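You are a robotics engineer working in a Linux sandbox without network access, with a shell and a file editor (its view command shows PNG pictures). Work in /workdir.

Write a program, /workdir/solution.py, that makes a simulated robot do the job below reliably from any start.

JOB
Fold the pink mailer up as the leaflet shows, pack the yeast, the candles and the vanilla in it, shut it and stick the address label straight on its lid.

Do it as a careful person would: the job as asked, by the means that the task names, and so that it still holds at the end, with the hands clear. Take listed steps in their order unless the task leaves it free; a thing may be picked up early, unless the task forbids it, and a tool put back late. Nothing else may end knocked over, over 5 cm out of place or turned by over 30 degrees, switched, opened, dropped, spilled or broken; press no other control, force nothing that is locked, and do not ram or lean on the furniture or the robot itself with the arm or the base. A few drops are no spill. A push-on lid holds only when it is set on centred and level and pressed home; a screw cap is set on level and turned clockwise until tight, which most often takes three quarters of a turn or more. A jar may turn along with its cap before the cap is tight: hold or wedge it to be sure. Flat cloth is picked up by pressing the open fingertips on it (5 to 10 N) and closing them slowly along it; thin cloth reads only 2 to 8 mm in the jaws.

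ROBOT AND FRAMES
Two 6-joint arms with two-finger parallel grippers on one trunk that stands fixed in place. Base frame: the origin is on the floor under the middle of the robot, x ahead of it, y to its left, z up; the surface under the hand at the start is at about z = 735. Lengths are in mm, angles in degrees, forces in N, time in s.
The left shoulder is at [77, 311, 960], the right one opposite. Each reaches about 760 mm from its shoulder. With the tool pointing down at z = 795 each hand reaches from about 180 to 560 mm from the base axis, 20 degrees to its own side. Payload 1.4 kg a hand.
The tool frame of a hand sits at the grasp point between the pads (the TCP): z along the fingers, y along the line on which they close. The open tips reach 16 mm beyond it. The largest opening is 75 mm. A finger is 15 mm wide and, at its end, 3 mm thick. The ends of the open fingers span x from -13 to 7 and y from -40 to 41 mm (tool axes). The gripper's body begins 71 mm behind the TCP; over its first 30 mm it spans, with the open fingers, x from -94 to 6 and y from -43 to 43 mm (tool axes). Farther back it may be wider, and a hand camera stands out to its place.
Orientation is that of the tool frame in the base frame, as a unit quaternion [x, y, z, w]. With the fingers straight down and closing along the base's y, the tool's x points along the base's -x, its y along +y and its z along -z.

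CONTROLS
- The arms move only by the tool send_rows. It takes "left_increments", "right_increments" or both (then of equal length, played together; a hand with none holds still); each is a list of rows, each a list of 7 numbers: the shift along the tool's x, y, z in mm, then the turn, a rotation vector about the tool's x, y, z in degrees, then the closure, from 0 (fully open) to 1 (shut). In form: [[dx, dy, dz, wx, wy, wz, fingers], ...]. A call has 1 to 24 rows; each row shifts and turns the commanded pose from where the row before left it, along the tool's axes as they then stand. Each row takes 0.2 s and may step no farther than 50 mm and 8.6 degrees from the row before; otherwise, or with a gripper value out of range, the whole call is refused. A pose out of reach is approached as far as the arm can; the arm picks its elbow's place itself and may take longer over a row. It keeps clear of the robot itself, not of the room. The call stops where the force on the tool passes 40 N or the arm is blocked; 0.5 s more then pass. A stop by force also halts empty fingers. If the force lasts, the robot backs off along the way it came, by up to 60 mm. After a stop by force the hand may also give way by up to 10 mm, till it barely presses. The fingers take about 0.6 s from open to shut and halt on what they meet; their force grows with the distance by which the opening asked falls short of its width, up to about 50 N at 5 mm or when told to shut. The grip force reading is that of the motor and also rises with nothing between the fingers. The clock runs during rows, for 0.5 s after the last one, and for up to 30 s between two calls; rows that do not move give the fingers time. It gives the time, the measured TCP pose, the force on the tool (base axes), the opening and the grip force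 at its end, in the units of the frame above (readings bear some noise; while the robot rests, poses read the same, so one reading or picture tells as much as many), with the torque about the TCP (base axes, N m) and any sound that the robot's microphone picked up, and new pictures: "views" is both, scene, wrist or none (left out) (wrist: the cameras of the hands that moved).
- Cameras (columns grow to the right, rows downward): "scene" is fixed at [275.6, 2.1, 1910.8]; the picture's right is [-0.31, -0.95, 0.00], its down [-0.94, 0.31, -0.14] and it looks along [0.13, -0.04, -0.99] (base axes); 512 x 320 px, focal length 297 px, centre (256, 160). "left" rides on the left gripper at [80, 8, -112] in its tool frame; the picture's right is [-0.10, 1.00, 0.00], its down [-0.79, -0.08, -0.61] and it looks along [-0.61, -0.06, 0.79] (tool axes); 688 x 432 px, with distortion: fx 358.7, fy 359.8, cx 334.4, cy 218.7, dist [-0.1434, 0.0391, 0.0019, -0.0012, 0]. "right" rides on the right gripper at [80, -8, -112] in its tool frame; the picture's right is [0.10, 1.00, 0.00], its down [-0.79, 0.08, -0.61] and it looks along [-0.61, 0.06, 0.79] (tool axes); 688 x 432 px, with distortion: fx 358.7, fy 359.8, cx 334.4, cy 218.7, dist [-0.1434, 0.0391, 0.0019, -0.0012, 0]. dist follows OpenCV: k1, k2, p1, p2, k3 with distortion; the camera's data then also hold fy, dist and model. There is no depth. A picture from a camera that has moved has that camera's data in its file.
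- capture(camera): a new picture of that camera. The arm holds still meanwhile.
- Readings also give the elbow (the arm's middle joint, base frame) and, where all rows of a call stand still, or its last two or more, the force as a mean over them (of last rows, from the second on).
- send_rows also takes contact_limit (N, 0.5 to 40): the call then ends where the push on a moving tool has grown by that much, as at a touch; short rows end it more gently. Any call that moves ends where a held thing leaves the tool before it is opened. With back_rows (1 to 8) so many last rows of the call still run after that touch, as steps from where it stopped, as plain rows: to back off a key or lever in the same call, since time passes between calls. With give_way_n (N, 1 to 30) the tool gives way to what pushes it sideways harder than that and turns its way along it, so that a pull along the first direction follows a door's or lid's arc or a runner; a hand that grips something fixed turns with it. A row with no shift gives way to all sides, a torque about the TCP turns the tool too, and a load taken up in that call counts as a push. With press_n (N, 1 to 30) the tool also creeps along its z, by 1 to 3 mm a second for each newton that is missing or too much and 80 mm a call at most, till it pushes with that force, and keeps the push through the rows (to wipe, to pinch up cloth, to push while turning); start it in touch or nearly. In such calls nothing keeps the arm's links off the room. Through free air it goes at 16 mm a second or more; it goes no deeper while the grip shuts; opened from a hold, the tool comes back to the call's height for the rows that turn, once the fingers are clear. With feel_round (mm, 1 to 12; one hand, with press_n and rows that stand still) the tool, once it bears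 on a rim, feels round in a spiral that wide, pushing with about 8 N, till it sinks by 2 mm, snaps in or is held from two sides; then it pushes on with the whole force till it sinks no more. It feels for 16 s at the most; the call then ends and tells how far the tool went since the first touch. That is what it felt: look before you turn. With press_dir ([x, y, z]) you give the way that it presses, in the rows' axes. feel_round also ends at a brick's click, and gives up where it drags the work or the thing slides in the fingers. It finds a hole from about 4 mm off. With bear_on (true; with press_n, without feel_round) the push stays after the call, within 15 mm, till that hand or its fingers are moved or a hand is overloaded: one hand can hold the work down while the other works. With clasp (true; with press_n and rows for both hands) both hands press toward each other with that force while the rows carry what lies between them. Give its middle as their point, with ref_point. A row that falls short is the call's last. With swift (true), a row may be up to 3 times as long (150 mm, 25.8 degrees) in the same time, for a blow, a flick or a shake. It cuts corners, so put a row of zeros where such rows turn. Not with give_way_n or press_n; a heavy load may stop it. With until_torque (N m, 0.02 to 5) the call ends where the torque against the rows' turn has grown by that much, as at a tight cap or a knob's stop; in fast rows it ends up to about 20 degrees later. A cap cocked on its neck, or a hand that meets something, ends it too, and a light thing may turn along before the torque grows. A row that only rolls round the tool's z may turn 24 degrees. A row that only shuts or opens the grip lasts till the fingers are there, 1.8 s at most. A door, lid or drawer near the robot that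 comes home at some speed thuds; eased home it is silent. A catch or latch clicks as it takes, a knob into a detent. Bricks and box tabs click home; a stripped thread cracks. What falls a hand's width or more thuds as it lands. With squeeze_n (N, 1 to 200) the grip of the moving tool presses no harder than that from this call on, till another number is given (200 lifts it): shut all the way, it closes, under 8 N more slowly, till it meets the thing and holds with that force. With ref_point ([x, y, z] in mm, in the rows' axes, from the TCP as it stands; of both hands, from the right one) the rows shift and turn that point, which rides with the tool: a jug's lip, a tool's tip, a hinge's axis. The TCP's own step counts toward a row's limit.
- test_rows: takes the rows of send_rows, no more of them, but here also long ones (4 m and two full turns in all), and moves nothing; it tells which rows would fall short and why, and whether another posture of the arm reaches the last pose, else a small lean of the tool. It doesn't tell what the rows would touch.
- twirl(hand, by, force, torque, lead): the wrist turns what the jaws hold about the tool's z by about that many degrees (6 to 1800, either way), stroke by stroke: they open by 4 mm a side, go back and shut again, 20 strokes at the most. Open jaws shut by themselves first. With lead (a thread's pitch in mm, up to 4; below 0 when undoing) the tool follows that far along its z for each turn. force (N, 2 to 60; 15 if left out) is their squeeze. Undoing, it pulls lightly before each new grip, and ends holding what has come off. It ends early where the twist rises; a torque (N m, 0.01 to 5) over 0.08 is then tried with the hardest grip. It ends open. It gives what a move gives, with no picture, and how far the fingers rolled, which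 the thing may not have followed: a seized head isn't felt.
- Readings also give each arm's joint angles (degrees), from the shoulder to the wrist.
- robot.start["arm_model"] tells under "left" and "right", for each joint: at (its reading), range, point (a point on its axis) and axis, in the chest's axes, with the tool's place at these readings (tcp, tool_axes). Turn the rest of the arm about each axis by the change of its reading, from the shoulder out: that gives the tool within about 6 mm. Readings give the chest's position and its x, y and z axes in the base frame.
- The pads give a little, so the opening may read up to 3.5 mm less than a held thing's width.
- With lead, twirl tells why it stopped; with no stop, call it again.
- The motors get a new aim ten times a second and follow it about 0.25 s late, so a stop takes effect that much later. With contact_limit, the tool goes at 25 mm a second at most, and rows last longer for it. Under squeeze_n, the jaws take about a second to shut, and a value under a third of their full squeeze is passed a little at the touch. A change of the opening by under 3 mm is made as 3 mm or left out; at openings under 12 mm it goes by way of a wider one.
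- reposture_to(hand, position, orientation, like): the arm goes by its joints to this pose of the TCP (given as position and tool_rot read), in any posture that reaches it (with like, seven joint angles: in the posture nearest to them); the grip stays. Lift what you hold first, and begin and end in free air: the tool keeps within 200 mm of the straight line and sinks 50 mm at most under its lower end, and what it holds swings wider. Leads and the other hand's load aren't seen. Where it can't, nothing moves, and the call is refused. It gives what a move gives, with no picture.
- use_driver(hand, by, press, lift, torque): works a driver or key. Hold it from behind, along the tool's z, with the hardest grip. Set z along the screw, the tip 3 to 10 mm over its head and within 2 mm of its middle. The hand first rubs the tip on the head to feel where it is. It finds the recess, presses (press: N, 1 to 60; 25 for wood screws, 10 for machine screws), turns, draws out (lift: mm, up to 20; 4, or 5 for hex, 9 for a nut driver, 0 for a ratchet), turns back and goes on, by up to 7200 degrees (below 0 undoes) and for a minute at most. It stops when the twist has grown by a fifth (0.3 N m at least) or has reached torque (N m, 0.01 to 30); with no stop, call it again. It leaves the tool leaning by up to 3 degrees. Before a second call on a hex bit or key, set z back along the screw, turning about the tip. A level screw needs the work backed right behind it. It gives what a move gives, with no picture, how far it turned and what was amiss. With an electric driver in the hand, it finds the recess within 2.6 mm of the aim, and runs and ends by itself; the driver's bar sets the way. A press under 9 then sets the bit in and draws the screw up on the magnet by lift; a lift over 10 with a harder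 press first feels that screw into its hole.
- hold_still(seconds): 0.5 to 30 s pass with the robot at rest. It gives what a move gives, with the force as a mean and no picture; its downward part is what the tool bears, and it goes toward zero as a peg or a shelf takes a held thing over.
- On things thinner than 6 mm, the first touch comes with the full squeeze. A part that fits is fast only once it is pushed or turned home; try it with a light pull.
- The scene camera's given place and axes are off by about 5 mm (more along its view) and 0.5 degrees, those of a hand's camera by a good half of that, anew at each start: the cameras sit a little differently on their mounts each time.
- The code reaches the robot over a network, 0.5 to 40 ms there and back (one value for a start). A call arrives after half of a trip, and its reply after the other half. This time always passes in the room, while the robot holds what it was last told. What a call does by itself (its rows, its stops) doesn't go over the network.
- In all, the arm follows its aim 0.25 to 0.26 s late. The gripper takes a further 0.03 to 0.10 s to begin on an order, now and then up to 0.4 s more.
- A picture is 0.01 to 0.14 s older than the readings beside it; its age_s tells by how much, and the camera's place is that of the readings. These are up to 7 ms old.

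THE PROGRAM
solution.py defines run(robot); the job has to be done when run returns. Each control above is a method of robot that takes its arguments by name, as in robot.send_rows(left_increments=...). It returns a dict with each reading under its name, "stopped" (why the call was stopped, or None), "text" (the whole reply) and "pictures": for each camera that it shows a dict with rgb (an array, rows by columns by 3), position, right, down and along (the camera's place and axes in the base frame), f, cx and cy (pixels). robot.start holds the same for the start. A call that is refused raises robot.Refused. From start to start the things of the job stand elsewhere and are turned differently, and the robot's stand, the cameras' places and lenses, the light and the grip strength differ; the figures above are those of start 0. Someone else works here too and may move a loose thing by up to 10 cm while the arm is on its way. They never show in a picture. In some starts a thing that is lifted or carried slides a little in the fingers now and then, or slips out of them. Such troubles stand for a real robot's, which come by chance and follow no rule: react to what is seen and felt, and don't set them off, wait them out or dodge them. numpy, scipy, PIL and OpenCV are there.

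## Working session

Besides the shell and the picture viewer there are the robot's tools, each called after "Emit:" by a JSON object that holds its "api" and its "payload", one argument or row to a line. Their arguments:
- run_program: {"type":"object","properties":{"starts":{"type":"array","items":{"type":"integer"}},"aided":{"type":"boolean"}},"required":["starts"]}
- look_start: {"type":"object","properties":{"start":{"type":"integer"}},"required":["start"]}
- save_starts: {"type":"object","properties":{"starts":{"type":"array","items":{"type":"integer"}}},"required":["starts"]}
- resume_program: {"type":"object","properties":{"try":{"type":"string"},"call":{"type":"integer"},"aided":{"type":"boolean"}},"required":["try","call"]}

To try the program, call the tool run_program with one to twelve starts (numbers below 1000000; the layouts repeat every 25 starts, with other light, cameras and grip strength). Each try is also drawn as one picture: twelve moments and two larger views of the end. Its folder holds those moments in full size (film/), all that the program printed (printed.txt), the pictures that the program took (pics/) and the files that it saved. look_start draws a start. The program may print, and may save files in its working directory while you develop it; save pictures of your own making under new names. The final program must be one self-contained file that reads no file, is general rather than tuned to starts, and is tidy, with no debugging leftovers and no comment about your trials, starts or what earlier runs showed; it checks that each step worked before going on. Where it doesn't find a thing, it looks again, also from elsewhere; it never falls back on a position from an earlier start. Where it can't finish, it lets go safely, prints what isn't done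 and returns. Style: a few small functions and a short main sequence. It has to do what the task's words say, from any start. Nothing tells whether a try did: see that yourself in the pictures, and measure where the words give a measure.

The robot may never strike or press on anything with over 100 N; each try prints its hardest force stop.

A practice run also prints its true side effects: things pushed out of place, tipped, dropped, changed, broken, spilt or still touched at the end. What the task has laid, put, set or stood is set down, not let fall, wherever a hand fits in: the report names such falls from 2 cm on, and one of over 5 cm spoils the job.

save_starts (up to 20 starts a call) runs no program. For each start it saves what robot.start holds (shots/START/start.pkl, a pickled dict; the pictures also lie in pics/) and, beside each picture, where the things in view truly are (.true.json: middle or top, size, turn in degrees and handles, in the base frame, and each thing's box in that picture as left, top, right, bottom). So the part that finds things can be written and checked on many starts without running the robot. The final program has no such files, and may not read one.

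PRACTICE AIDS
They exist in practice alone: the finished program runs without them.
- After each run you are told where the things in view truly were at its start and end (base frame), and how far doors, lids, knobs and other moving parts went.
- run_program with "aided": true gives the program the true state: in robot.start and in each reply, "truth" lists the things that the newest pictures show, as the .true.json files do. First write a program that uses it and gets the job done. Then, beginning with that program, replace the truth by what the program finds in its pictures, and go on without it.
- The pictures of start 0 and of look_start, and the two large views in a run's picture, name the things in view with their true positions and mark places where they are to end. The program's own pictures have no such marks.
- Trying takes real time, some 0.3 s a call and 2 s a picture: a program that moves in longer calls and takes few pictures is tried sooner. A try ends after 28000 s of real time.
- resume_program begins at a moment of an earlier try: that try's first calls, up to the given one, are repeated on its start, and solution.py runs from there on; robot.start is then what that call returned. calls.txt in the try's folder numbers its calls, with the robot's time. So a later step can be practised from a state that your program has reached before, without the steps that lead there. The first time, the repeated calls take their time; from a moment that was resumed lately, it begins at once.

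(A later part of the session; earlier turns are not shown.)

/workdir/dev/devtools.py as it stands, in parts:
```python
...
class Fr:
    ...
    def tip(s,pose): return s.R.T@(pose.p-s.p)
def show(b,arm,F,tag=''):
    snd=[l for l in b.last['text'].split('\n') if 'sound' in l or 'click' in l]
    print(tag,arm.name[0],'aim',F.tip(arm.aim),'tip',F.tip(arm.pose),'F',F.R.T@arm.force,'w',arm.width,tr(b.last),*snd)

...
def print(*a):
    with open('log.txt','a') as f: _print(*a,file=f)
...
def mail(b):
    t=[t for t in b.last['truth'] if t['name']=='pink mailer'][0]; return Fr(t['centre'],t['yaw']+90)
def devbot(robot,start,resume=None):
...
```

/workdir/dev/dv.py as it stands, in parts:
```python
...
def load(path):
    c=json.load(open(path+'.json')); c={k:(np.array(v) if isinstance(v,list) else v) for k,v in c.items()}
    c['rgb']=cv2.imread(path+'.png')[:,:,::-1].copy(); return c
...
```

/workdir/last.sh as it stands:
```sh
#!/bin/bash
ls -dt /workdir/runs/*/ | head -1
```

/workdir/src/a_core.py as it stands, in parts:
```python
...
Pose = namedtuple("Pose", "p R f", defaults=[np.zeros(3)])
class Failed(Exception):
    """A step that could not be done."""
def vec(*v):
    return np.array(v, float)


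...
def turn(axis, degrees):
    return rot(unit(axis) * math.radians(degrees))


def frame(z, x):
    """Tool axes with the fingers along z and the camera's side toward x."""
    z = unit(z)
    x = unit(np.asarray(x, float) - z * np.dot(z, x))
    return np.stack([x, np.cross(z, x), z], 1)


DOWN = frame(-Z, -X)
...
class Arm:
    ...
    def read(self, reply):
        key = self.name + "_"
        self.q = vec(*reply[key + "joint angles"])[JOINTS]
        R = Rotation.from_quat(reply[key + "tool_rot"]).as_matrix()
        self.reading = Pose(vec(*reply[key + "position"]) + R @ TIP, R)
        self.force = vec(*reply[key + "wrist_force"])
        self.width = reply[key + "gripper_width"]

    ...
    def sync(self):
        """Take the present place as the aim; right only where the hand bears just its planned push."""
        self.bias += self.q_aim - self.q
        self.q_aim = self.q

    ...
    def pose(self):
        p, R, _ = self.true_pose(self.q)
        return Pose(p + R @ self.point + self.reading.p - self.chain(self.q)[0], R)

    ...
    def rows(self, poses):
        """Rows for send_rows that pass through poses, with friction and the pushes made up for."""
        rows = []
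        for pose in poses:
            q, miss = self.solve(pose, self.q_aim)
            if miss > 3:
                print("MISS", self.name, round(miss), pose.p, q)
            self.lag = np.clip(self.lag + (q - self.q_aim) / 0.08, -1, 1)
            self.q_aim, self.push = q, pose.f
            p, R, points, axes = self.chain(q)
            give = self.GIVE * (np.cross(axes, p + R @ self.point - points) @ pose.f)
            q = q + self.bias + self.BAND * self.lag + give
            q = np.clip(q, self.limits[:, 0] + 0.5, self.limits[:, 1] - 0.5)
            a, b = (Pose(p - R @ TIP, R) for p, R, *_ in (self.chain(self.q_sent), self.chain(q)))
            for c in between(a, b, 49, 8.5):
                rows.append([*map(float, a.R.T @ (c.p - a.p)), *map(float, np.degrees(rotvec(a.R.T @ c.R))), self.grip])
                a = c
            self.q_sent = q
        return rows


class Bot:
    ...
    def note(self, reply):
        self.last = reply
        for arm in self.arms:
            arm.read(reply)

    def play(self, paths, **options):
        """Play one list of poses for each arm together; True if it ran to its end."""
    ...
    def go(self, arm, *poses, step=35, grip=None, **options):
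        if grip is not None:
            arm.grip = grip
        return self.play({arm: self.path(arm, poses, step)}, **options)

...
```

Emit:
{"api": "run_program", "payload": {
  "starts": [17],
  "aided": true
}}

```text
start 17: the program ran to its end; ended at 55 s after 23 calls; force stops 1, the hardest at 42 N; side effects: none; picture: runs/012_start17/film.png
truly, at the start (base frame, mm): pink mailer middle [386.0, -38.0, 736.0], turned -91.0 degrees; yeast middle [507.0, 184.0, 745.0], turned 140.0 degrees; pink mailer inside top [390.0, -38.0, 738.0], turned -91.0 degrees; candles middle [479.0, 285.0, 744.0], turned 82.0 degrees; vanilla middle [474.0, 392.0, 744.0], turned 102.0 degrees; address label middle [432.0, -404.0, 810.0], turned -98.0 degrees; pink mailer left inner wall middle [389.0, 170.0, 736.0], turned to 0.0 degrees (shut 90.0, open 0.0); pink mailer left wall top middle [388.0, 133.0, 736.0], turned to 0.0 degrees (shut 90.0, open 0.0); pink mailer left outer wall middle [388.0, 95.0, 736.0], turned to 0.0 degrees (shut 90.0, open 0.0); pink mailer left front ear middle [293.0, 86.0, 736.0], turned to -0.0 degrees (shut 90.0, open 0.0); pink mailer left back ear middle [482.0, 83.0, 736.0], turned to 0.0 degrees (shut 90.0, open 0.0); label feeder middle [472.0, -409.0, 772.0], turned -98.0 degrees; pink mailer left lid wing middle [578.0, 72.0, 736.0], turned to 0.0 degrees (shut 90.0, open 0.0); pink mailer front wall middle [290.0, -37.0, 736.0], turned to 0.0 degrees (shut 90.0, open 0.0); pink mailer back wall middle [482.0, -40.0, 736.0], turned to -0.0 degrees (shut 90.0, open 0.0); pink mailer right inner wall middle [383.0, -246.0, 736.0], turned to 0.0 degrees (shut 90.0, open 0.0)
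truly, at the end (base frame, mm): pink mailer middle [445.0, 15.0, 737.0], turned -91.0 degrees; yeast middle [552.0, 210.0, 745.0], turned 138.0 degrees; pink mailer inside top [449.0, 15.0, 738.0], turned -91.0 degrees; candles middle [479.0, 285.0, 744.0], turned 82.0 degrees; vanilla middle [474.0, 392.0, 744.0], turned 102.0 degrees; address label middle [432.0, -404.0, 810.0], turned -98.0 degrees; pink mailer back wall middle [542.0, 13.0, 737.0], turned to -0.0 degrees (shut 90.0, open 0.0); pink mailer front wall middle [350.0, 16.0, 737.0], turned to 0.1 degrees (shut 90.0, open 0.0); pink mailer right outer wall middle [443.0, -118.0, 737.0], turned to 0.0 degrees (shut 90.0, open 0.0); pink mailer right back ear middle [538.0, -110.0, 737.0], turned to 0.0 degrees (shut 90.0, open 0.0); pink mailer left outer wall middle [448.0, 148.0, 737.0], turned to 0.0 degrees (shut 90.0, open 0.0); pink mailer right front ear middle [349.0, -106.0, 737.0], turned to 0.1 degrees (shut 90.0, open 0.0); pink mailer left back ear middle [542.0, 135.0, 737.0], turned to 0.0 degrees (shut 90.0, open 0.0); pink mailer left front ear middle [353.0, 139.0, 737.0], turned to 0.1 degrees (shut 90.0, open 0.0); pink mailer lid middle [636.0, 11.0, 737.0], turned to 0.0 degrees (shut 90.0, open 0.0); pink mailer left wall top middle [449.0, 186.0, 737.0], turned to 0.0 degrees (shut 90.0, open 0.0)
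truly, parts that move: pink mailer left inner wall turns from 90 (shut) to 0 (open) degrees: 0 at the start, 0 to 0 on the way, 0 at the end; pink mailer left wall top turns from 90 (shut) to 0 (open) degrees: 0 at the start, 0 to 0 on the way, 0 at the end; pink mailer left outer wall turns from 90 (shut) to 0 (open) degrees: 0 at the start, 0 to 0 on the way, 0 at the end; pink mailer left front ear turns from 90 (shut) to 0 (open) degrees: -0 at the start, -0 to 0.1 on the way, 0.1 at the end; pink mailer left back ear turns from 90 (shut) to 0 (open) degrees: 0 at the start, 0 to 0 on the way, 0 at the end; pink mailer left lid wing turns from 90 (shut) to 0 (open) degrees: 0 at the start, 0 to 0 on the way, 0 at the end; pink mailer front wall turns from 90 (shut) to 0 (open) degrees: 0 at the start, 0 to 7.8 on the way, 0.1 at the end; pink mailer back wall turns from 90 (shut) to 0 (open) degrees: -0 at the start, -0 to -0 on the way, -0 at the end
```

```bash
cd /workdir && cat $(./last.sh)/log.txt
```

```text
 r aim [-58.5 -40.   10. ] tip [-61.6 -43.4  10.4] F [-0.7 -1.5 -0.9] w 75.1 M386,-38,736 y-1 t0
 r aim [-58.5 -40.    3. ] tip [-61.9 -41.5   3.9] F [ 1.3 -0.8 16.2] w 74.7 M386,-38,737 y-1 t0
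 r aim [-58.5 -40.    3. ] tip [-62.3 -41.1   4. ] F [-0.2  0.1 13.8] w 66.2 M385,-38,737 y-1 t0
0 r aim [-62.9 -40.    3. ] tip [-65.2 -42.2   3.9] F [-2.  -0.9 12.9] w 66.2 M385,-38,737 y-1 t0 F=2
3 r aim [-62.9 -40.    3. ] tip [-64.9 -42.3   3.8] F [-2.1 -2.  12.6] w 66.2 M385,-38,737 y-1 t0 F=5
6 r aim [-62.9 -40.    3. ] tip [-64.8 -41.9   4. ] F [-2.1 -0.4 11.4] w 66.2 M385,-38,737 y-1 t0 F=8
10 r aim [-62.9 -40.    3. ] tip [-63.2 -41.7   3.9] F [ 1.5  0.  15.3] w 62.5 M385,-38,737 y-1 t0
15 r aim [-62.9 -40.    3. ] tip [-58.4 -40.8   1.9] F [-1.9 -0.5 12.2] w 46.3 M383,-38,737 y-1 t0
20 r aim [-62.9 -40.    3. ] tip [-54.7 -38.9  -1.6] F [-1.8 -1.7 10.1] w 27.2 M380,-37,737 y-1 t0
30 r aim [-62.9 -40.    3. ] tip [-49.2 -35.8 -10. ] F [1.4 1.  5.4] w 0.0 M378,-37,737 y-1 t0
40 r aim [-62.9 -40.    3. ] tip [-51.6 -35.3 -15.3] F [-1.9 -0.6  6. ] w 0.0 M378,-37,737 y-1 t0
MISS right 23 [322.4 -76.9 738. ] [ 35.9  68.   60.2  85.   64.6 -61.3]
MISS right 52 [322.4 -76.9 738. ] [ 35.4  71.3  54.5  85.   63.7 -62.7]
MISS right 88 [322.4 -76.9 738. ] [ 34.9  75.4  46.5  85.   62.9 -64.2]
MISS right 219 [322.4 -76.9 738. ] [ 34.5  81.9  24.1  85.   62.1 -65.5]
50 r aim [62.8 49.7 -7.5] tip [ 29.6  25.7 -14. ] F [-4.  -3.  10.5] w 0.0 M436,8,736 y0 t0
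MISS right 10 [447.2   8.9 727.7] [ 34.4  82.8  22.3  85.   62.  -65.6]
MISS right 22 [444.8   7.2 727.9] [ 34.4  84.1  19.6  85.   61.9 -65.7]
MISS right 40 [442.3   5.5 728.1] [ 34.4  86.2  15.2  85.   61.8 -65.8]
MISS right 53 [439.9   3.8 728.3] [ 34.3  84.1  19.3  85.   61.7 -65.9]
MISS right 66 [437.4   2.2 728.5] [ 34.3  82.7  21.8  85.   61.7 -66. ]
MISS right 80 [435.    0.5 728.7] [ 34.3  83.7  19.3  85.   61.6 -66.2]
MISS right 79 [432.5  -1.2 728.9] [ 34.2  80.6  25.8  85.   61.5 -66.3]
MISS right 11 [430.1  -2.9 729.1] [ 34.2  85.1  18.6  85.   61.4 -66.4]
MISS right 46 [427.6  -4.6 729.3] [ 34.2  92.1   5.   85.   61.3 -66.5]
MISS right 64 [425.2  -6.2 729.5] [ 34.1  97.8   5.   85.   61.3 -66.5]
MISS right 93 [422.7  -7.9 729.7] [ 34.1  77.2  33.   85.   61.1 -66.6]
MISS right 82 [420.3  -9.6 729.9] [ 34.1  77.3  33.3  85.   61.1 -66.5]
MISS right 104 [417.8 -11.3 730.1] [ 34.   78.9  30.   85.   61.  -66.9]
MISS right 104 [415.4 -13.  730.3] [ 34.   82.4  23.6  85.   60.9 -67.1]
MISS right 103 [412.9 -14.7 730.5] [ 33.9  77.3  34.3  82.   60.9 -67.1]
MISS right 47 [410.5 -16.3 730.7] [ 33.9  89.   11.7  85.   60.8 -67.3]
MISS right 49 [408.1 -18.  730.9] [ 33.9  90.1   9.6  85.   60.8 -67.4]
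MISS right 125 [405.6 -19.7 731.1] [ 33.8  79.5  30.   85.   60.7 -67.5]
MISS right 131 [403.2 -21.4 731.3] [ 33.8  79.3  30.   85.   60.6 -67.6]
MISS right 135 [400.7 -23.1 731.5] [ 33.8  79.3  30.   85.   60.6 -67.7]
MISS right 139 [398.3 -24.8 731.7] [ 33.7  79.4  30.   85.   60.5 -67.9]
MISS right 121 [395.8 -26.4 731.9] [ 33.7  76.   37.7  85.   60.5 -67.5]
MISS right 124 [393.4 -28.1 732.1] [ 33.7  76.1  37.7  85.   60.4 -67.6]
MISS right 128 [390.9 -29.8 732.3] [ 33.7  76.2  37.7  85.   60.4 -67.7]
MISS right 132 [388.5 -31.5 732.5] [ 33.6  76.3  37.7  85.   60.3 -67.8]
MISS right 136 [386.  -33.2 732.7] [ 33.6  76.3  37.7  85.   60.3 -67.9]
MISS right 140 [383.6 -34.8 732.9] [ 33.6  76.4  37.7  85.   60.2 -68. ]
MISS right 67 [381.1 -36.5 733.1] [ 33.5  89.8  12.8  85.   60.1 -68.7]
MISS right 147 [378.7 -38.2 733.4] [ 33.5  76.1  37.8  85.   60.1 -68.1]
MISS right 119 [376.2 -39.9 733.6] [ 33.4  89.7  10.3  85.   60.  -68.7]
MISS right 97 [373.8 -41.6 733.8] [ 33.4  93.8   7.2  85.   60.  -69. ]
MISS right 156 [371.3 -43.3 734. ] [ 33.4 100.1   5.   85.   60.  -68.8]
MISS right 169 [368.9 -44.9 734.2] [ 33.4  78.3  35.8  78.6  60.  -69.2]
MISS right 176 [366.4 -46.6 734.4] [ 33.3  81.1  32.4  81.1  59.9 -69.4]
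MISS right 178 [364.  -48.3 734.6] [ 33.3  85.1  30.   85.   59.9 -69.4]
MISS right 137 [361.6 -50.  734.8] [ 33.3  88.3  15.6  85.   59.8 -69.6]
MISS right 137 [359.1 -51.7 735. ] [ 33.3  91.3  11.3  85.   59.8 -69.8]
MISS right 122 [356.7 -53.3 735.2] [ 33.2  94.9   7.7  85.   59.8 -69.9]
MISS right 177 [354.2 -55.  735.4] [ 33.2 100.4   5.   85.   59.8 -69.8]
MISS right 192 [351.8 -56.7 735.6] [ 33.2  78.7  36.7  78.9  59.8 -69.9]
MISS right 200 [349.3 -58.4 735.8] [ 33.2  82.2  32.8  80.4  59.7 -70.2]
MISS right 204 [346.9 -60.1 736. ] [ 33.1  86.1  30.   84.8  59.7 -70.2]
MISS right 154 [344.4 -61.8 736.2] [ 33.1  88.8  16.6  85.   59.7 -70.4]
MISS right 165 [342.  -63.4 736.4] [ 33.1  92.   12.1  85.   59.7 -70.6]
MISS right 150 [339.5 -65.1 736.6] [ 33.   95.9   8.   85.   59.6 -70.7]
MISS right 200 [337.1 -66.8 736.8] [ 33.  101.1   5.   85.   59.6 -70.6]
MISS right 214 [334.6 -68.5 737. ] [ 33.   79.1  37.5  82.2  59.6 -70.5]
MISS right 223 [332.2 -70.2 737.2] [ 33.   83.4  33.2  79.7  59.6 -71. ]
MISS right 228 [329.7 -71.8 737.4] [ 32.9  87.6  30.   84.4  59.5 -70.9]
MISS right 146 [327.3 -73.5 737.6] [ 32.9  90.3  16.5  85.   59.5 -71. ]
MISS right 190 [324.8 -75.2 737.8] [ 32.9  92.9  12.8  85.   59.5 -71.4]
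MISS right 177 [322.4 -76.9 738. ] [ 32.9  97.1   8.3  85.   59.5 -71.4]
STOP stopped in row 12 (right hand): the force on the tool passed its limit at 42 N (the readings are from after the stop); the commanded pose is now the measured one []
60 r aim [ 23.5  27.2 -10.1] tip [ 23.1  27.2 -10.2] F [-0.7  0.5  0.4] w 0.0 M442,13,737 y-1 t0
 r aim [ 23.5  27.2 -10.1] tip [28.3 39.4  6.9] F [-4.3 -1.6  5.9] w 74.2 M445,15,736 y-1 t0
MISS right 46 [405.5 -16.3 731.8] [ 33.3  80.5  28.6  85.   58.3 -65.5]
MISS right 52 [401.1 -21.4 738.8] [ 33.4  79.1  30.1  85.   59.1 -65.3]
MISS right 59 [396.7 -26.5 745.7] [ 33.4  77.8  31.4  85.   59.8 -65. ]
MISS right 66 [392.3 -31.6 752.6] [ 33.5  76.6  32.3  85.   60.5 -64.7]
MISS right 74 [387.8 -36.7 759.6] [ 33.6  75.5  33.   85.   61.3 -64.5]
MISS right 84 [383.4 -41.7 766.5] [ 33.7  74.5  33.5  85.   62.  -64.2]
MISS right 94 [379.  -46.8 773.4] [ 33.8  73.6  33.7  85.   62.7 -63.9]
MISS right 105 [374.5 -51.9 780.3] [ 33.8  72.8  33.6  85.   63.4 -63.6]
MISS right 117 [370.1 -57.  787.3] [ 33.9  72.2  33.   85.   64.1 -63.3]
MISS right 133 [365.7 -62.1 794.2] [ 34.   71.8  31.7  85.   64.8 -62.9]
MISS right 158 [361.3 -67.2 801.1] [ 34.1  72.2  27.9  85.   65.5 -62.6]
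MISS right 211 [356.8 -72.3 808.1] [ 34.2  77.2  11.9  85.   66.1 -62.2]
MISS right 173 [352.4 -77.4 815. ] [ 34.2  70.9  26.6  85.   66.8 -61.9]
 r aim [90.9 47.5 74.1] tip [99.2 53.9 68.8] F [-1.7 -1.6  0.5] w 74.7 M445,15,737 y-1 t0
 r aim [90.9 47.5 74.1] tip [99.2 53.6 69. ] F [-0.9 -0.  -0.4] w 74.7 M445,15,737 y-1 t0
 r aim [90.9 47.5 74.1] tip [99.2 53.6 69. ] F [ 0.2 -0.7 -0.1] w 74.7 M445,15,737 y-1 t0
 r aim [90.9 47.5 74.1] tip [99.2 53.6 69. ] F [-1.  -0.4 -0.8] w 74.7 M445,15,737 y-1 t0
```

```bash
cd /workdir && python - <<'EOF'
s=open('src/a_core.py').read()
s=s.replace('''                print("MISS", self.name, round(miss), pose.p, q)
''','''                raise Failed(f"the {self.name} hand does not reach {pose.p.round()}")
''')
open('src/a_core.py','w').write(s)
EOF
cat > dev/e7.py <<'EOF'
def run(robot):
    b=devbot(robot,17); L,R=b.arms; F=mail(b)
    T0=turn(Z,90)@DOWN; T=turn(Y,-2.5)@T0; R.point=vec(0,-37.5,0); y=-40; x=-57
    b.go(R,F((x,y,150),T),F((x,y,15),T),grip=0); show(b,R,F)
    for i in range(3):
        R.sync(); b.go(R,F((x,y,10-2*i),T),step=8); show(b,R,F); print(R.q-R.q_aim,R.lag,R.bias)
    b.go(R,F((x,y,3),T),F((x,y,3),T,(0,0,-25)),step=4); show(b,R,F)
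    R.grip=1; b.play({R:[R.aim]*8},squeeze_n=14); show(b,R,F)
    w=R.width; a=R.aim; R.point=vec(0,-w/2,0); x=F.tip(R.aim)[0]
    for a in(3,8,12,16,20,25,30,36):
        b.go(R,F((x,y,3),turn(Y,a)@T0,(0,0,-25)),step=3); show(b,R,F,a)
        if R.width<55: break
    robot.capture(camera='right')
    R.grip=0; b.play({R:[R.aim]*4}); show(b,R,F)
    b.go(R,F((x+10,y,80),turn(Y,15)@T0),step=10); show(b,R,F)
    for s in(1,10): b.note(robot.hold_still(seconds=s)); show(b,R,F)
EOF
cat src/a_core.py dev/devtools.py dev/e7.py > solution.py
```

```text
(no output)
```

Emit:
{"api": "run_program", "payload": {
  "starts": [17],
  "aided": true
}}

```text
start 17: the program ran to its end; ended at 40 s after 18 calls; force stops 0; side effects: none; picture: runs/013_start17/film.png
truly, at the start (base frame, mm): pink mailer middle [386.0, -38.0, 736.0], turned -91.0 degrees; yeast middle [507.0, 184.0, 745.0], turned 140.0 degrees; pink mailer inside top [390.0, -38.0, 738.0], turned -91.0 degrees; candles middle [479.0, 285.0, 744.0], turned 82.0 degrees; vanilla middle [474.0, 392.0, 744.0], turned 102.0 degrees; address label middle [432.0, -404.0, 810.0], turned -98.0 degrees; pink mailer left inner wall middle [389.0, 170.0, 736.0], turned to 0.0 degrees (shut 90.0, open 0.0); pink mailer left wall top middle [388.0, 133.0, 736.0], turned to 0.0 degrees (shut 90.0, open 0.0); pink mailer left outer wall middle [388.0, 95.0, 736.0], turned to 0.0 degrees (shut 90.0, open 0.0); pink mailer left front ear middle [293.0, 86.0, 736.0], turned to -0.0 degrees (shut 90.0, open 0.0); pink mailer left back ear middle [482.0, 83.0, 736.0], turned to 0.0 degrees (shut 90.0, open 0.0); label feeder middle [472.0, -409.0, 772.0], turned -98.0 degrees; pink mailer left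 lid wing middle [578.0, 72.0, 736.0], turned to 0.0 degrees (shut 90.0, open 0.0); pink mailer front wall middle [290.0, -37.0, 736.0], turned to 0.0 degrees (shut 90.0, open 0.0); pink mailer back wall middle [482.0, -40.0, 736.0], turned to -0.0 degrees (shut 90.0, open 0.0); pink mailer right inner wall middle [383.0, -246.0, 736.0], turned to 0.0 degrees (shut 90.0, open 0.0)
truly, at the end (base frame, mm): pink mailer middle [389.0, -37.0, 737.0], turned -91.0 degrees; yeast middle [507.0, 184.0, 745.0], turned 140.0 degrees; pink mailer inside top [393.0, -37.0, 738.0], turned -91.0 degrees; candles middle [479.0, 285.0, 744.0], turned 82.0 degrees; vanilla middle [474.0, 392.0, 744.0], turned 102.0 degrees; address label middle [432.0, -404.0, 810.0], turned -98.0 degrees; pink mailer front wall middle [293.0, -36.0, 742.0], turned to 9.0 degrees (shut 90.0, open 0.0); pink mailer right front ear middle [292.0, -158.0, 742.0], turned to 0.0 degrees (shut 90.0, open 0.0); pink mailer right outer wall middle [387.0, -170.0, 737.0], turned to 0.0 degrees (shut 90.0, open 0.0); pink mailer left front ear middle [296.0, 87.0, 742.0], turned to 0.0 degrees (shut 90.0, open 0.0); pink mailer right wall top middle [386.0, -208.0, 737.0], turned to -0.0 degrees (shut 90.0, open 0.0); pink mailer back wall middle [485.0, -39.0, 737.0], turned to -0.0 degrees (shut 90.0, open 0.0); pink mailer left outer wall middle [391.0, 96.0, 737.0], turned to 0.2 degrees (shut 90.0, open 0.0); pink mailer right inner wall middle [385.0, -245.0, 737.0], turned to -0.0 degrees (shut 90.0, open 0.0); pink mailer right back ear middle [481.0, -161.0, 737.0], turned to 0.0 degrees (shut 90.0, open 0.0); pink mailer left inner wall middle [392.0, 171.0, 737.0], turned to 0.0 degrees (shut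 90.0, open 0.0)
truly, parts that move: pink mailer left inner wall turns from 90 (shut) to 0 (open) degrees: 0 at the start, 0 to 0 on the way, 0 at the end; pink mailer left wall top turns from 90 (shut) to 0 (open) degrees: 0 at the start, 0 to 0 on the way, 0 at the end; pink mailer left outer wall turns from 90 (shut) to 0 (open) degrees: 0 at the start, 0 to 0.2 on the way, 0.2 at the end; pink mailer left front ear turns from 90 (shut) to 0 (open) degrees: -0 at the start, -0 to -0 on the way, 0 at the end; pink mailer left back ear turns from 90 (shut) to 0 (open) degrees: 0 at the start, 0 to 0 on the way, 0 at the end; pink mailer left lid wing turns from 90 (shut) to 0 (open) degrees: 0 at the start, 0 to 0 on the way, 0 at the end; pink mailer front wall turns from 90 (shut) to 0 (open) degrees: 0 at the start, 0 to 27.3 on the way, 9 at the end; pink mailer back wall turns from 90 (shut) to 0 (open) degrees: -0 at the start, -0 to -0 on the way, -0 at the end
```

```bash
cd /workdir && cat $(./last.sh)/log.txt
```

```text
 r aim [-57. -40.  15.] tip [-58.1 -40.5  13.7] F [0.9 0.6 0.3] w 75.1 M386,-38,736 y-1 t0
 r aim [-57. -40.  10.] tip [-57.2 -42.3   9.5] F [-0.5 -0.7  1.5] w 75.1 M386,-38,736 y-1 t0
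[-0.1  0.1  0.   0.2  0.   0.3] [-0.1  1.   0.9 -1.   0.7  1. ] [-0.1 -0.1 -0.2  0.1  0.1  0.3]
 r aim [-57. -40.   8.] tip [-57.7 -40.2   8.3] F [-0.6 -0.4  0.9] w 75.1 M386,-38,736 y-1 t0
[ 0.1 -0.2  0.2  0.   0.  -0.2] [ 1.   1.   1.  -1.   0.3 -1. ] [ 0.  -0.2 -0.2 -0.1  0.  -0.1]
 r aim [-57. -40.   6.] tip [-54.9 -38.1   6.1] F [-1.3 -2.6  1.4] w 75.1 M387,-38,737 y-1 t0
[-0.1  0.1 -0.4 -0.2 -0.1  0.3] [-0.1  1.  -1.  -1.   0.   1. ] [-0.1 -0.  -0.4 -0.1  0.   0.1]
 r aim [-57. -40.   3.] tip [-58.8 -38.3   1.9] F [ 1.8  0.  26.5] w 74.5 M388,-38,737 y-1 t0
 r aim [-57. -40.   3.] tip [-58.5 -37.8   2.3] F [-0.9 -0.4 26.1] w 73.1 M388,-38,737 y-1 t0
3 r aim [-58. -40.   3.] tip [-56.5 -38.    3. ] F [-2.6 -0.2 25.5] w 72.7 M388,-38,737 y-1 t0 F=4
8 r aim [-58. -40.   3.] tip [-56.  -37.7   2.9] F [-3.1 -1.6 25.5] w 72.5 M388,-38,737 y-1 t0 F=10
12 r aim [-58. -40.   3.] tip [-55.6 -37.4   2.9] F [-3.2 -0.3 25.4] w 72.4 M388,-38,736 y-1 t0 F=14
16 r aim [-58. -40.   3.] tip [-54.8 -37.2   3.1] F [-2.8 -0.8 24.9] w 72.2 M388,-38,736 y-1 t0 F=18
20 r aim [-58. -40.   3.] tip [-54.2 -36.7   2.7] F [-3.8 -0.4 24.4] w 71.8 M388,-38,736 y-1 t0 F=22
25 r aim [-58. -40.   3.] tip [-53.3 -36.6   2.4] F [-4.8  0.1 24.7] w 71.5 M388,-38,736 y-1 t0 F=27
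30 r aim [-58. -40.   3.] tip [-47.3 -35.1  -3. ] F [-0.8 -0.  24.8] w 49.3 M389,-37,737 y-1 t0 F=9
 r aim [-58. -40.   3.] tip [-57.2 -35.4   2.6] F [ 1.   0.6 26.7] w 73.8 M389,-37,737 y-1 t0 F=9
 r aim [-48. -40.  80.] tip [-43.1 -35.5  78.4] F [ 0.  -0.4 -0.7] w 75.1 M389,-37,737 y-1 t0 F=9
 r aim [-48. -40.  80.] tip [-43.1 -35.4  78.5] F [ 1.6 -0.2  0.3] w 75.1 M389,-37,737 y-1 t0 F=9
 r aim [-48. -40.  80.] tip [-43.1 -35.4  78.5] F [ 1.6  1.  -0.3] w 75.1 M389,-37,737 y-1 t0 F=9
```

```bash
cd /workdir
cat dev/dv.py; cat > tmp/top.py <<'EOF'
import sys,pickle,numpy as np,cv2,json
ims=[]
for s in map(int,sys.argv[1:]):
    st=pickle.load(open(f'shots/{s}/start.pkl','rb')); p=st['pictures']['scene']
    xs=np.arange(1000,100,-4.); ys=np.arange(750,-850,-4.)
    P=np.stack(np.broadcast_arrays(xs[:,None],ys[None],735.),-1)-np.array(p['position'])
    z=P@np.array(p['along']); u=p['cx']+p['f']*(P@np.array(p['right']))/z; v=p['cy']+p['f']*(P@np.array(p['down']))/z
    im=cv2.remap(np.asarray(p['rgb'])[...,::-1].copy(),u.astype('f4'),v.astype('f4'),cv2.INTER_LINEAR)
    for x in(300,500,700): cv2.line(im,(0,(1000-x)//4),(399,(1000-x)//4),(0,255,0) if x==700 else (0,120,0),1)
    cv2.line(im,(187,0),(187,224),(0,120,0),1)
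    cv2.putText(im,str(s),(3,15),0,.6,(0,255,255),2); ims.append(im)
while len(ims)%4: ims.append(ims[0]*0)
cv2.imwrite('tmp/a.png',np.vstack([np.hstack(ims[i:i+4]) for i in range(0,len(ims),4)]))
EOF
python tmp/top.py 0 2 3 6 7 10 12 13 15 16 18 20 21 22 23 24
```

```text
import cv2,numpy as np,json
def load(path):
    c=json.load(open(path+'.json')); c={k:(np.array(v) if isinstance(v,list) else v) for k,v in c.items()}
    c['rgb']=cv2.imread(path+'.png')[:,:,::-1].copy(); return c
def truth(i):
    T={}
    for c in ['scene','right','left']:
        for t in json.load(open(f'/workdir/shots/{i}/pics/000_{c}.true.json'))['things']: T[t['name']]=t
    return T
def proj(c,P):
    P=P-c['position']; z=P@c['along']; x=P@c['right']/z; y=P@c['down']/z
    if 'dist' in c:
        k1,k2,p1,p2,k3=c['dist']; r=x*x+y*y; s=1+k1*r+k2*r*r
        x,y=x*s+2*p1*x*y+p2*(r+2*x*x), y*s+p1*(r+2*y*y)+2*p2*x*y
    return np.stack([c['cx']+c['f']*x,c['cy']+c.get('fy',c['f'])*y],-1)
```

View /workdir/tmp/a.png

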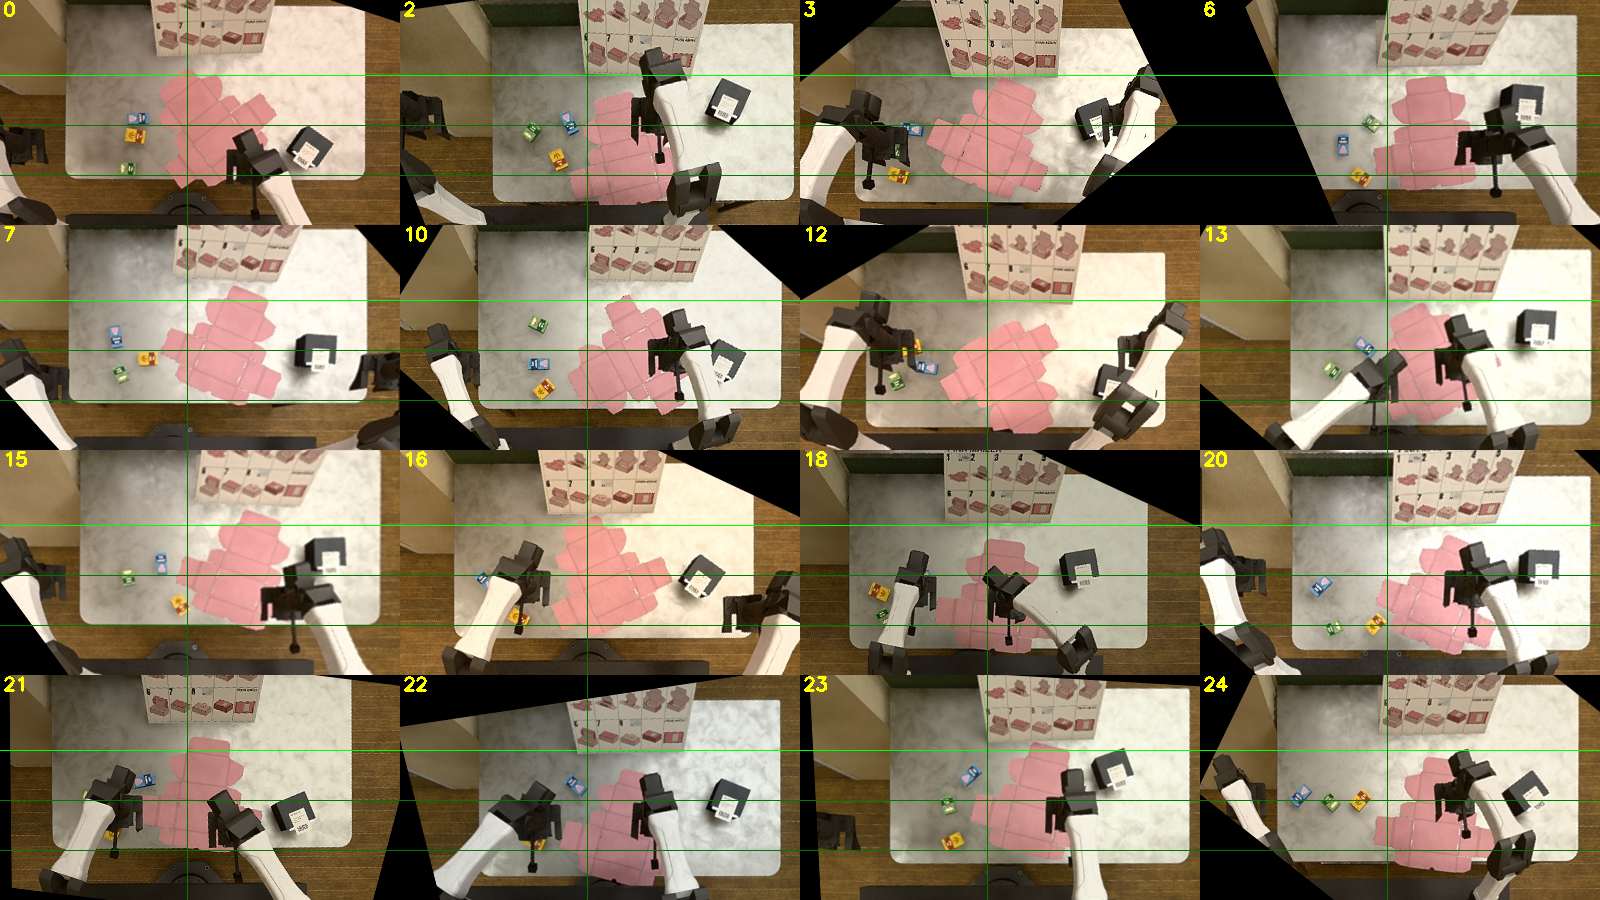

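```bash
cd /workdir
cat > dev/e8.py <<'EOF'
def run(robot):
    b=devbot(robot,17,'013_start17'); L,R=b.arms; F=mail(b)
    T0=turn(Z,90)@DOWN; T=turn(Y,-2.5)@T0; R.point=vec(0,-37.5,0); y=-40; x=-58
    b.go(R,F((x,y,25),T),grip=0); R.sync(); b.go(R,F((x,y,10),T),step=8)
    b.go(R,F((x,y,3),T),F((x,y,3),T,(0,0,-25)),step=4); show(b,R,F)
    R.grip=1; b.play({R:[R.aim]*8},squeeze_n=14); show(b,R,F)
    w=R.width; R.point=vec(0,-w/2,0); x=F.tip(R.aim)[0]
    for a in(10,20,30,36):
        b.go(R,F((x,y,3),turn(Y,a)@T0,(0,0,-25)),step=3); show(b,R,F,a)
        if R.width<55: break
    R.grip=0; b.play({R:[R.aim]*4}); show(b,R,F)
    b.go(R,F((x,y,20),turn(Y,15)@T0),F((x-10,y,60),turn(Y,0)@T0),step=10); show(b,R,F)
    F=mail(b); a=[t for t in b.last['truth'] if t['name']=='pink mailer front wall'][0]['now']
    def E(a,r): a=math.radians(a); return vec(-61.5-r*math.cos(a),y,1.5+r*math.sin(a))
    R.point=vec(0,37.5,0); T=turn(Y,-25)@T0; e=E(a,70); t=e+T[:,2]*25
    b.go(R,F(e-T[:,2]*15+vec(-6,0,0),T),F(t+vec(-4,0,0),T),step=8); show(b,R,F,'in')
    # close about B while rising
    g=E(65,44)
    for s in np.linspace(0,1,7)[1:]:
        w=75*(1-s); R.point=vec(0,w/2,0); R.grip=s
        b.play({R:[F(t+(g-t)*s,T,(0,0,-3))]*2},squeeze_n=50); show(b,R,F,'close')
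    for a in(80,90,100,110,120):
        b.go(R,F(E(a,44),turn(Y,a-90)@T0,(0,0,-8)),step=4); show(b,R,F,a)
    R.grip=.6; b.go(R,F(E(100,44),turn(Y,10)@T0),step=6); show(b,R,F,'open')
    R.grip=.3; b.go(R,F(E(95,100),turn(Y,0)@T0),step=10); show(b,R,F,'open')
    b.note(robot.hold_still(seconds=10)); show(b,R,F)
    R.point=np.zeros(3); L.point=np.zeros(3)
    # look at the right hand
    b.go(R,Pose(vec(380,-80,900),turn(Z,90)@DOWN),grip=1)
    cam=frame((0,-1,-.0),(0,0,1)); T=turn(X,37.5)@cam
    b.go(L,Pose(vec(380,190,980),T),grip=0); p=robot.capture(camera='left')
    pickle.dump((L.pose,R.pose,L.mount),open('a.pkl','wb'))
    b.go(R,Pose(vec(380,-80,900),DOWN),grip=1); p=robot.capture(camera='left')
    pickle.dump((L.pose,R.pose,L.mount),open('b.pkl','wb'))
EOF
cat src/a_core.py dev/devtools.py dev/e8.py > solution.py
```

```text
(no output)
```

Emit:
{"api": "resume_program", "payload": {
  "try": "013_start17",
  "call": 18,
  "aided": true
}}

```text
start 17: the program crashed; ended at 96 s after 28 calls; force stops 0; side effects: none; picture: runs/014_start17/film.png
truly, at the start (base frame, mm): pink mailer middle [386.0, -38.0, 736.0], turned -91.0 degrees; yeast middle [507.0, 184.0, 745.0], turned 140.0 degrees; pink mailer inside top [390.0, -38.0, 738.0], turned -91.0 degrees; candles middle [479.0, 285.0, 744.0], turned 82.0 degrees; vanilla middle [474.0, 392.0, 744.0], turned 102.0 degrees; address label middle [432.0, -404.0, 810.0], turned -98.0 degrees; pink mailer left inner wall middle [389.0, 170.0, 736.0], turned to 0.0 degrees (shut 90.0, open 0.0); pink mailer left wall top middle [388.0, 133.0, 736.0], turned to 0.0 degrees (shut 90.0, open 0.0); pink mailer left outer wall middle [388.0, 95.0, 736.0], turned to 0.0 degrees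 (shut 90.0, open 0.0); pink mailer left front ear middle [293.0, 86.0, 736.0], turned to -0.0 degrees (shut 90.0, open 0.0); pink mailer left back ear middle [482.0, 83.0, 736.0], turned to 0.0 degrees (shut 90.0, open 0.0); label feeder middle [472.0, -409.0, 772.0], turned -98.0 degrees; pink mailer left lid wing middle [578.0, 72.0, 736.0], turned to 0.0 degrees (shut 90.0, open 0.0); pink mailer front wall middle [290.0, -37.0, 736.0], turned to 0.0 degrees (shut 90.0, open 0.0); pink mailer back wall middle [482.0, -40.0, 736.0], turned to -0.0 degrees (shut 90.0, open 0.0); pink mailer right inner wall middle [383.0, -246.0, 736.0], turned to 0.0 degrees (shut 90.0, open 0.0)
truly, at the end (base frame, mm): pink mailer middle [423.0, -37.0, 736.0], turned -88.0 degrees; yeast middle [520.0, 187.0, 745.0], turned 142.0 degrees; pink mailer inside top [427.0, -37.0, 738.0], turned -88.0 degrees; candles middle [479.0, 285.0, 744.0], turned 82.0 degrees; vanilla middle [474.0, 392.0, 744.0], turned 102.0 degrees; address label middle [432.0, -404.0, 810.0], turned -98.0 degrees; pink mailer front wall middle [330.0, -40.0, 748.0], turned to 19.6 degrees (shut 90.0, open 0.0); pink mailer right front ear middle [334.0, -163.0, 748.0], turned to -0.0 degrees (shut 90.0, open 0.0); pink mailer right outer wall middle [427.0, -170.0, 737.0], turned to 0.3 degrees (shut 90.0, open 0.0); pink mailer right wall top middle [428.0, -208.0, 737.0], turned to 0.0 degrees (shut 90.0, open 0.0); pink mailer back wall middle [519.0, -34.0, 737.0], turned to 0.0 degrees (shut 90.0, open 0.0); pink mailer left front ear middle [327.0, 82.0, 748.0], turned to -0.0 degrees (shut 90.0, open 0.0); pink mailer right back ear middle [522.0, -157.0, 737.0], turned to 0.3 degrees (shut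 90.0, open 0.0); pink mailer left outer wall middle [419.0, 96.0, 737.0], turned to 0.1 degrees (shut 90.0, open 0.0); pink mailer right inner wall middle [429.0, -245.0, 737.0], turned to 0.0 degrees (shut 90.0, open 0.0); pink mailer left inner wall middle [417.0, 171.0, 737.0], turned to -0.0 degrees (shut 90.0, open 0.0)
truly, parts that move: pink mailer left inner wall turns from 90 (shut) to 0 (open) degrees: 0 at the start, 0 to 0 on the way, -0 at the end; pink mailer left wall top turns from 90 (shut) to 0 (open) degrees: 0 at the start, -0.1 to 0 on the way, -0.1 at the end; pink mailer left outer wall turns from 90 (shut) to 0 (open) degrees: 0 at the start, 0 to 0.2 on the way, 0.1 at the end; pink mailer left front ear turns from 90 (shut) to 0 (open) degrees: -0 at the start, -0 to -0 on the way, -0 at the end; pink mailer left back ear turns from 90 (shut) to 0 (open) degrees: 0 at the start, 0 to 0 on the way, 0 at the end; pink mailer left lid wing turns from 90 (shut) to 0 (open) degrees: 0 at the start, 0 to 0 on the way, 0 at the end; pink mailer front wall turns from 90 (shut) to 0 (open) degrees: 0 at the start, 0 to 46.7 on the way, 19.6 at the end; pink mailer back wall turns from 90 (shut) to 0 (open) degrees: -0 at the start, -0 to 0.6 on the way, 0 at the end
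Traceback (most recent call last):
  File "solution.py", line 293, in run
    pickle.dump((L.pose,R.pose,L.mount),open('a.pkl','wb'))
    ~~~~~~~~~~~^^^^^^^^^^^^^^^^^^^^^^^^^^^^^^^^^^^^^^^^^^^^
_pickle.PicklingError: Can't pickle <class '<run_path>.Pose'>: import of module '<run_path>' failed
```

```bash
cd /workdir && cat $(./last.sh)/log.txt; ls $(./last.sh)/pics
```

```text
resume 40.2 40.2
 r aim [-58. -40.   3.] tip [-62.8 -41.6   0.5] F [ 0.8 -0.4 28.6] w 74.5 M389,-37,737 y-1 t0 F=9
 r aim [-58. -40.   3.] tip [-62.7 -41.9   0.7] F [-0.7 -0.4 27.8] w 70.2 M388,-37,737 y-1 t0 F=9
10 r aim [-60.4 -40.    3. ] tip [-60.3 -40.1   3. ] F [-2.4 -0.6 25. ] w 69.7 M388,-37,737 y-1 t0 F=22
20 r aim [-60.4 -40.    3. ] tip [-59.6 -39.2   2.7] F [-2.6 -0.9 25.8] w 67.7 M388,-37,736 y-1 t0 F=32
30 r aim [-60.4 -40.    3. ] tip [-59.4 -38.9   1.6] F [-3.6 -1.6 25. ] w 64.6 M388,-37,736 y-1 t0 F=40
36 r aim [-60.4 -40.    3. ] tip [-58.5 -38.8   0.4] F [-3.  -2.4 26. ] w 64.6 M388,-37,736 y-1 t0 F=47
 r aim [-60.4 -40.    3. ] tip [-61.6 -39.1   2.5] F [-3.1 -0.6 25.5] w 73.3 M388,-37,737 y-1 t0 F=18
 r aim [-70.4 -40.   60. ] tip [-69.5 -38.7  59.3] F [ 1.8  1.8 -0.3] w 74.5 M388,-37,737 y-1 t0 F=17
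in r aim [-121.8  -40.    -0.6] tip [-121.2  -38.8    3.9] F [-3.9 -1.2  5.8] w 74.7 M388,-37,737 y-1 t0 F=17
close r aim [-111.5  -40.     6.4] tip [-114.2  -39.2    6.2] F [-0.3 -0.   0.8] w 61.9 M393,-37,737 y-1 t0 F=17
close r aim [-105.3  -40.    13.4] tip [-108.2  -39.4   10.5] F [ 1.7  1.  -0.5] w 50.6 M400,-37,737 y0 t0 F=18
close r aim [-99.  -40.   20.4] tip [-103.1  -40.    15.7] F [-0.   0.3 -1.8] w 38.0 M407,-36,737 y0 t0 F=18
close r aim [-92.7 -40.   27.4] tip [-97.3 -41.   22.5] F [ 0.6 -0.5 -0.5] w 24.8 M415,-37,737 y1 t0 F=18
close r aim [-86.4 -40.   34.4] tip [-92.7 -42.1  28.4] F [ 0.1 -1.  -1.4] w 13.0 M419,-37,738 y2 t1 F=19
close r aim [-80.1 -40.   41.4] tip [-86.5 -41.3  36.1] F [-0.3 -0.2 -1.4] w 0.0 M423,-37,736 y2 t0 F=20
80 r aim [-69.1 -40.   44.8] tip [-80.3 -43.   30. ] F [-2.  -1.2  0.4] w 0.0 M423,-37,736 y2 t0 F=20
90 r aim [-61.5 -40.   45.5] tip [-66.4 -39.9  31.2] F [-1.6 -0.2  0.2] w 0.0 M423,-37,736 y2 t0 F=20
100 r aim [-53.9 -40.   44.8] tip [-51.  -37.8  28.5] F [-1.3 -0.   0.2] w 0.0 M423,-37,736 y2 t0 F=20
110 r aim [-46.4 -40.   42.8] tip [-37.8 -34.9  23.3] F [-2.2 -1.3  0.6] w 0.0 M423,-37,736 y2 t0 F=20
120 r aim [-39.5 -40.   39.6] tip [-22.7 -32.2  13.9] F [ 1.4 -0.1 -0.4] w 0.0 M423,-37,736 y2 t0 F=20
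open r aim [-53.9 -40.   44.8] tip [-53.1 -38.7  43.6] F [ 2.4  1.8 -0.4] w 30.1 M423,-37,736 y2 t0 F=20
open r aim [-52.8 -40.  101.1] tip [-50.2 -38.5 100.8] F [0.8 0.7 0.1] w 52.0 M423,-37,736 y2 t0 F=20
 r aim [-52.8 -40.  101.1] tip [-49.7 -38.7 100.7] F [ 0.8  1.5 -0.5] w 52.0 M423,-37,736 y2 t0 F=20
060_left.json
060_left.png
```

View /workdir/runs/014_start17/pics/060_left.png

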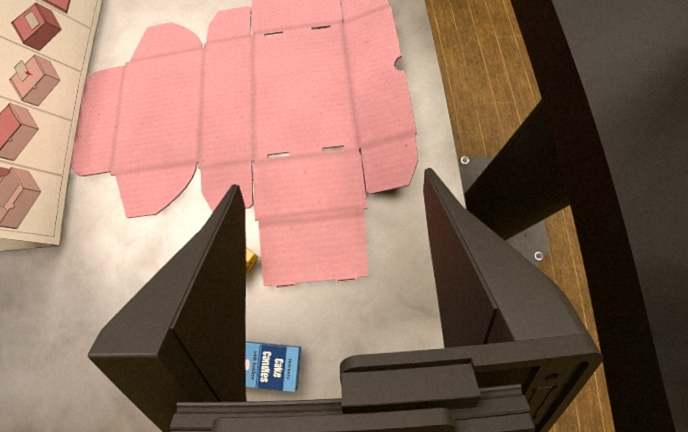

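```bash
cd /workdir && tail -8 runs/014_start17/calls.txt; wc -l runs/014_start17/calls.txt
```

```text
39 76.3 s send_rows
40 77.4 s send_rows
41 78.7 s send_rows
42 80.5 s send_rows
43 91.0 s hold_still
44 92.2 s send_rows
45 96.2 s send_rows
46 96.2 s capture
46 runs/014_start17/calls.txt
```

```bash
cd /workdir
cat > dev/e8.py <<'EOF'
def ang(b,n): return [t for t in b.last['truth'] if t['name']=='pink mailer '+n][0]['now']
def run(robot):
    b=devbot(robot,17,'014_start17'); L,R=b.arms; F=mail(b)
    T0=turn(Z,90)@DOWN; T=turn(X,25)@T0; R.point=vec(0,37.5,0); y=-60; print(T[:,2])
    b.go(R,F((-110,y,110),T0),F((-135,y,80),T),grip=0)
    H=turn(X,-40)@DOWN; L.point=np.zeros(3); print(H[:,2])
    b.go(L,F((0,100,150),H),F((0,5,20),H),grip=1); b.go(L,F((0,5,3),H),F((0,5,3),H,(0,0,-25)),step=5); show(b,L,F)
    def P(a,f):
        t=math.radians(a); d=vec(-math.cos(t),0,math.sin(t)); n=vec(math.sin(t),0,math.cos(t))
        return F(vec(-61.5,y,1.5)+69*d-n*1.5+vec(0,0,-16),T,vec(1,0,.5*max(0,math.cos(t)))*f)
    b.go(R,F((-135,y,10),T),P(20,0),P(20,6),step=6); show(b,R,F)
    T1=T
    for top in(60,90,120):
        for a in range(30,top+1,15):
            T=turn(Y,-10)@T1; b.go(R,P(a,8),step=5); b.play({R:[R.aim]*3}); show(b,R,F,a)
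        if top==90:
            b.note(robot.hold_still(seconds=20)); show(b,R,F,'held')
        b.go(R,*[P(a,0) for a in range(top,19,-10)],step=8); show(b,R,F,'back')
        b.note(robot.hold_still(seconds=10)); show(b,R,F,'rest')
EOF
cat src/a_core.py dev/devtools.py dev/e8.py > solution.py
```

```text
(no output)
```

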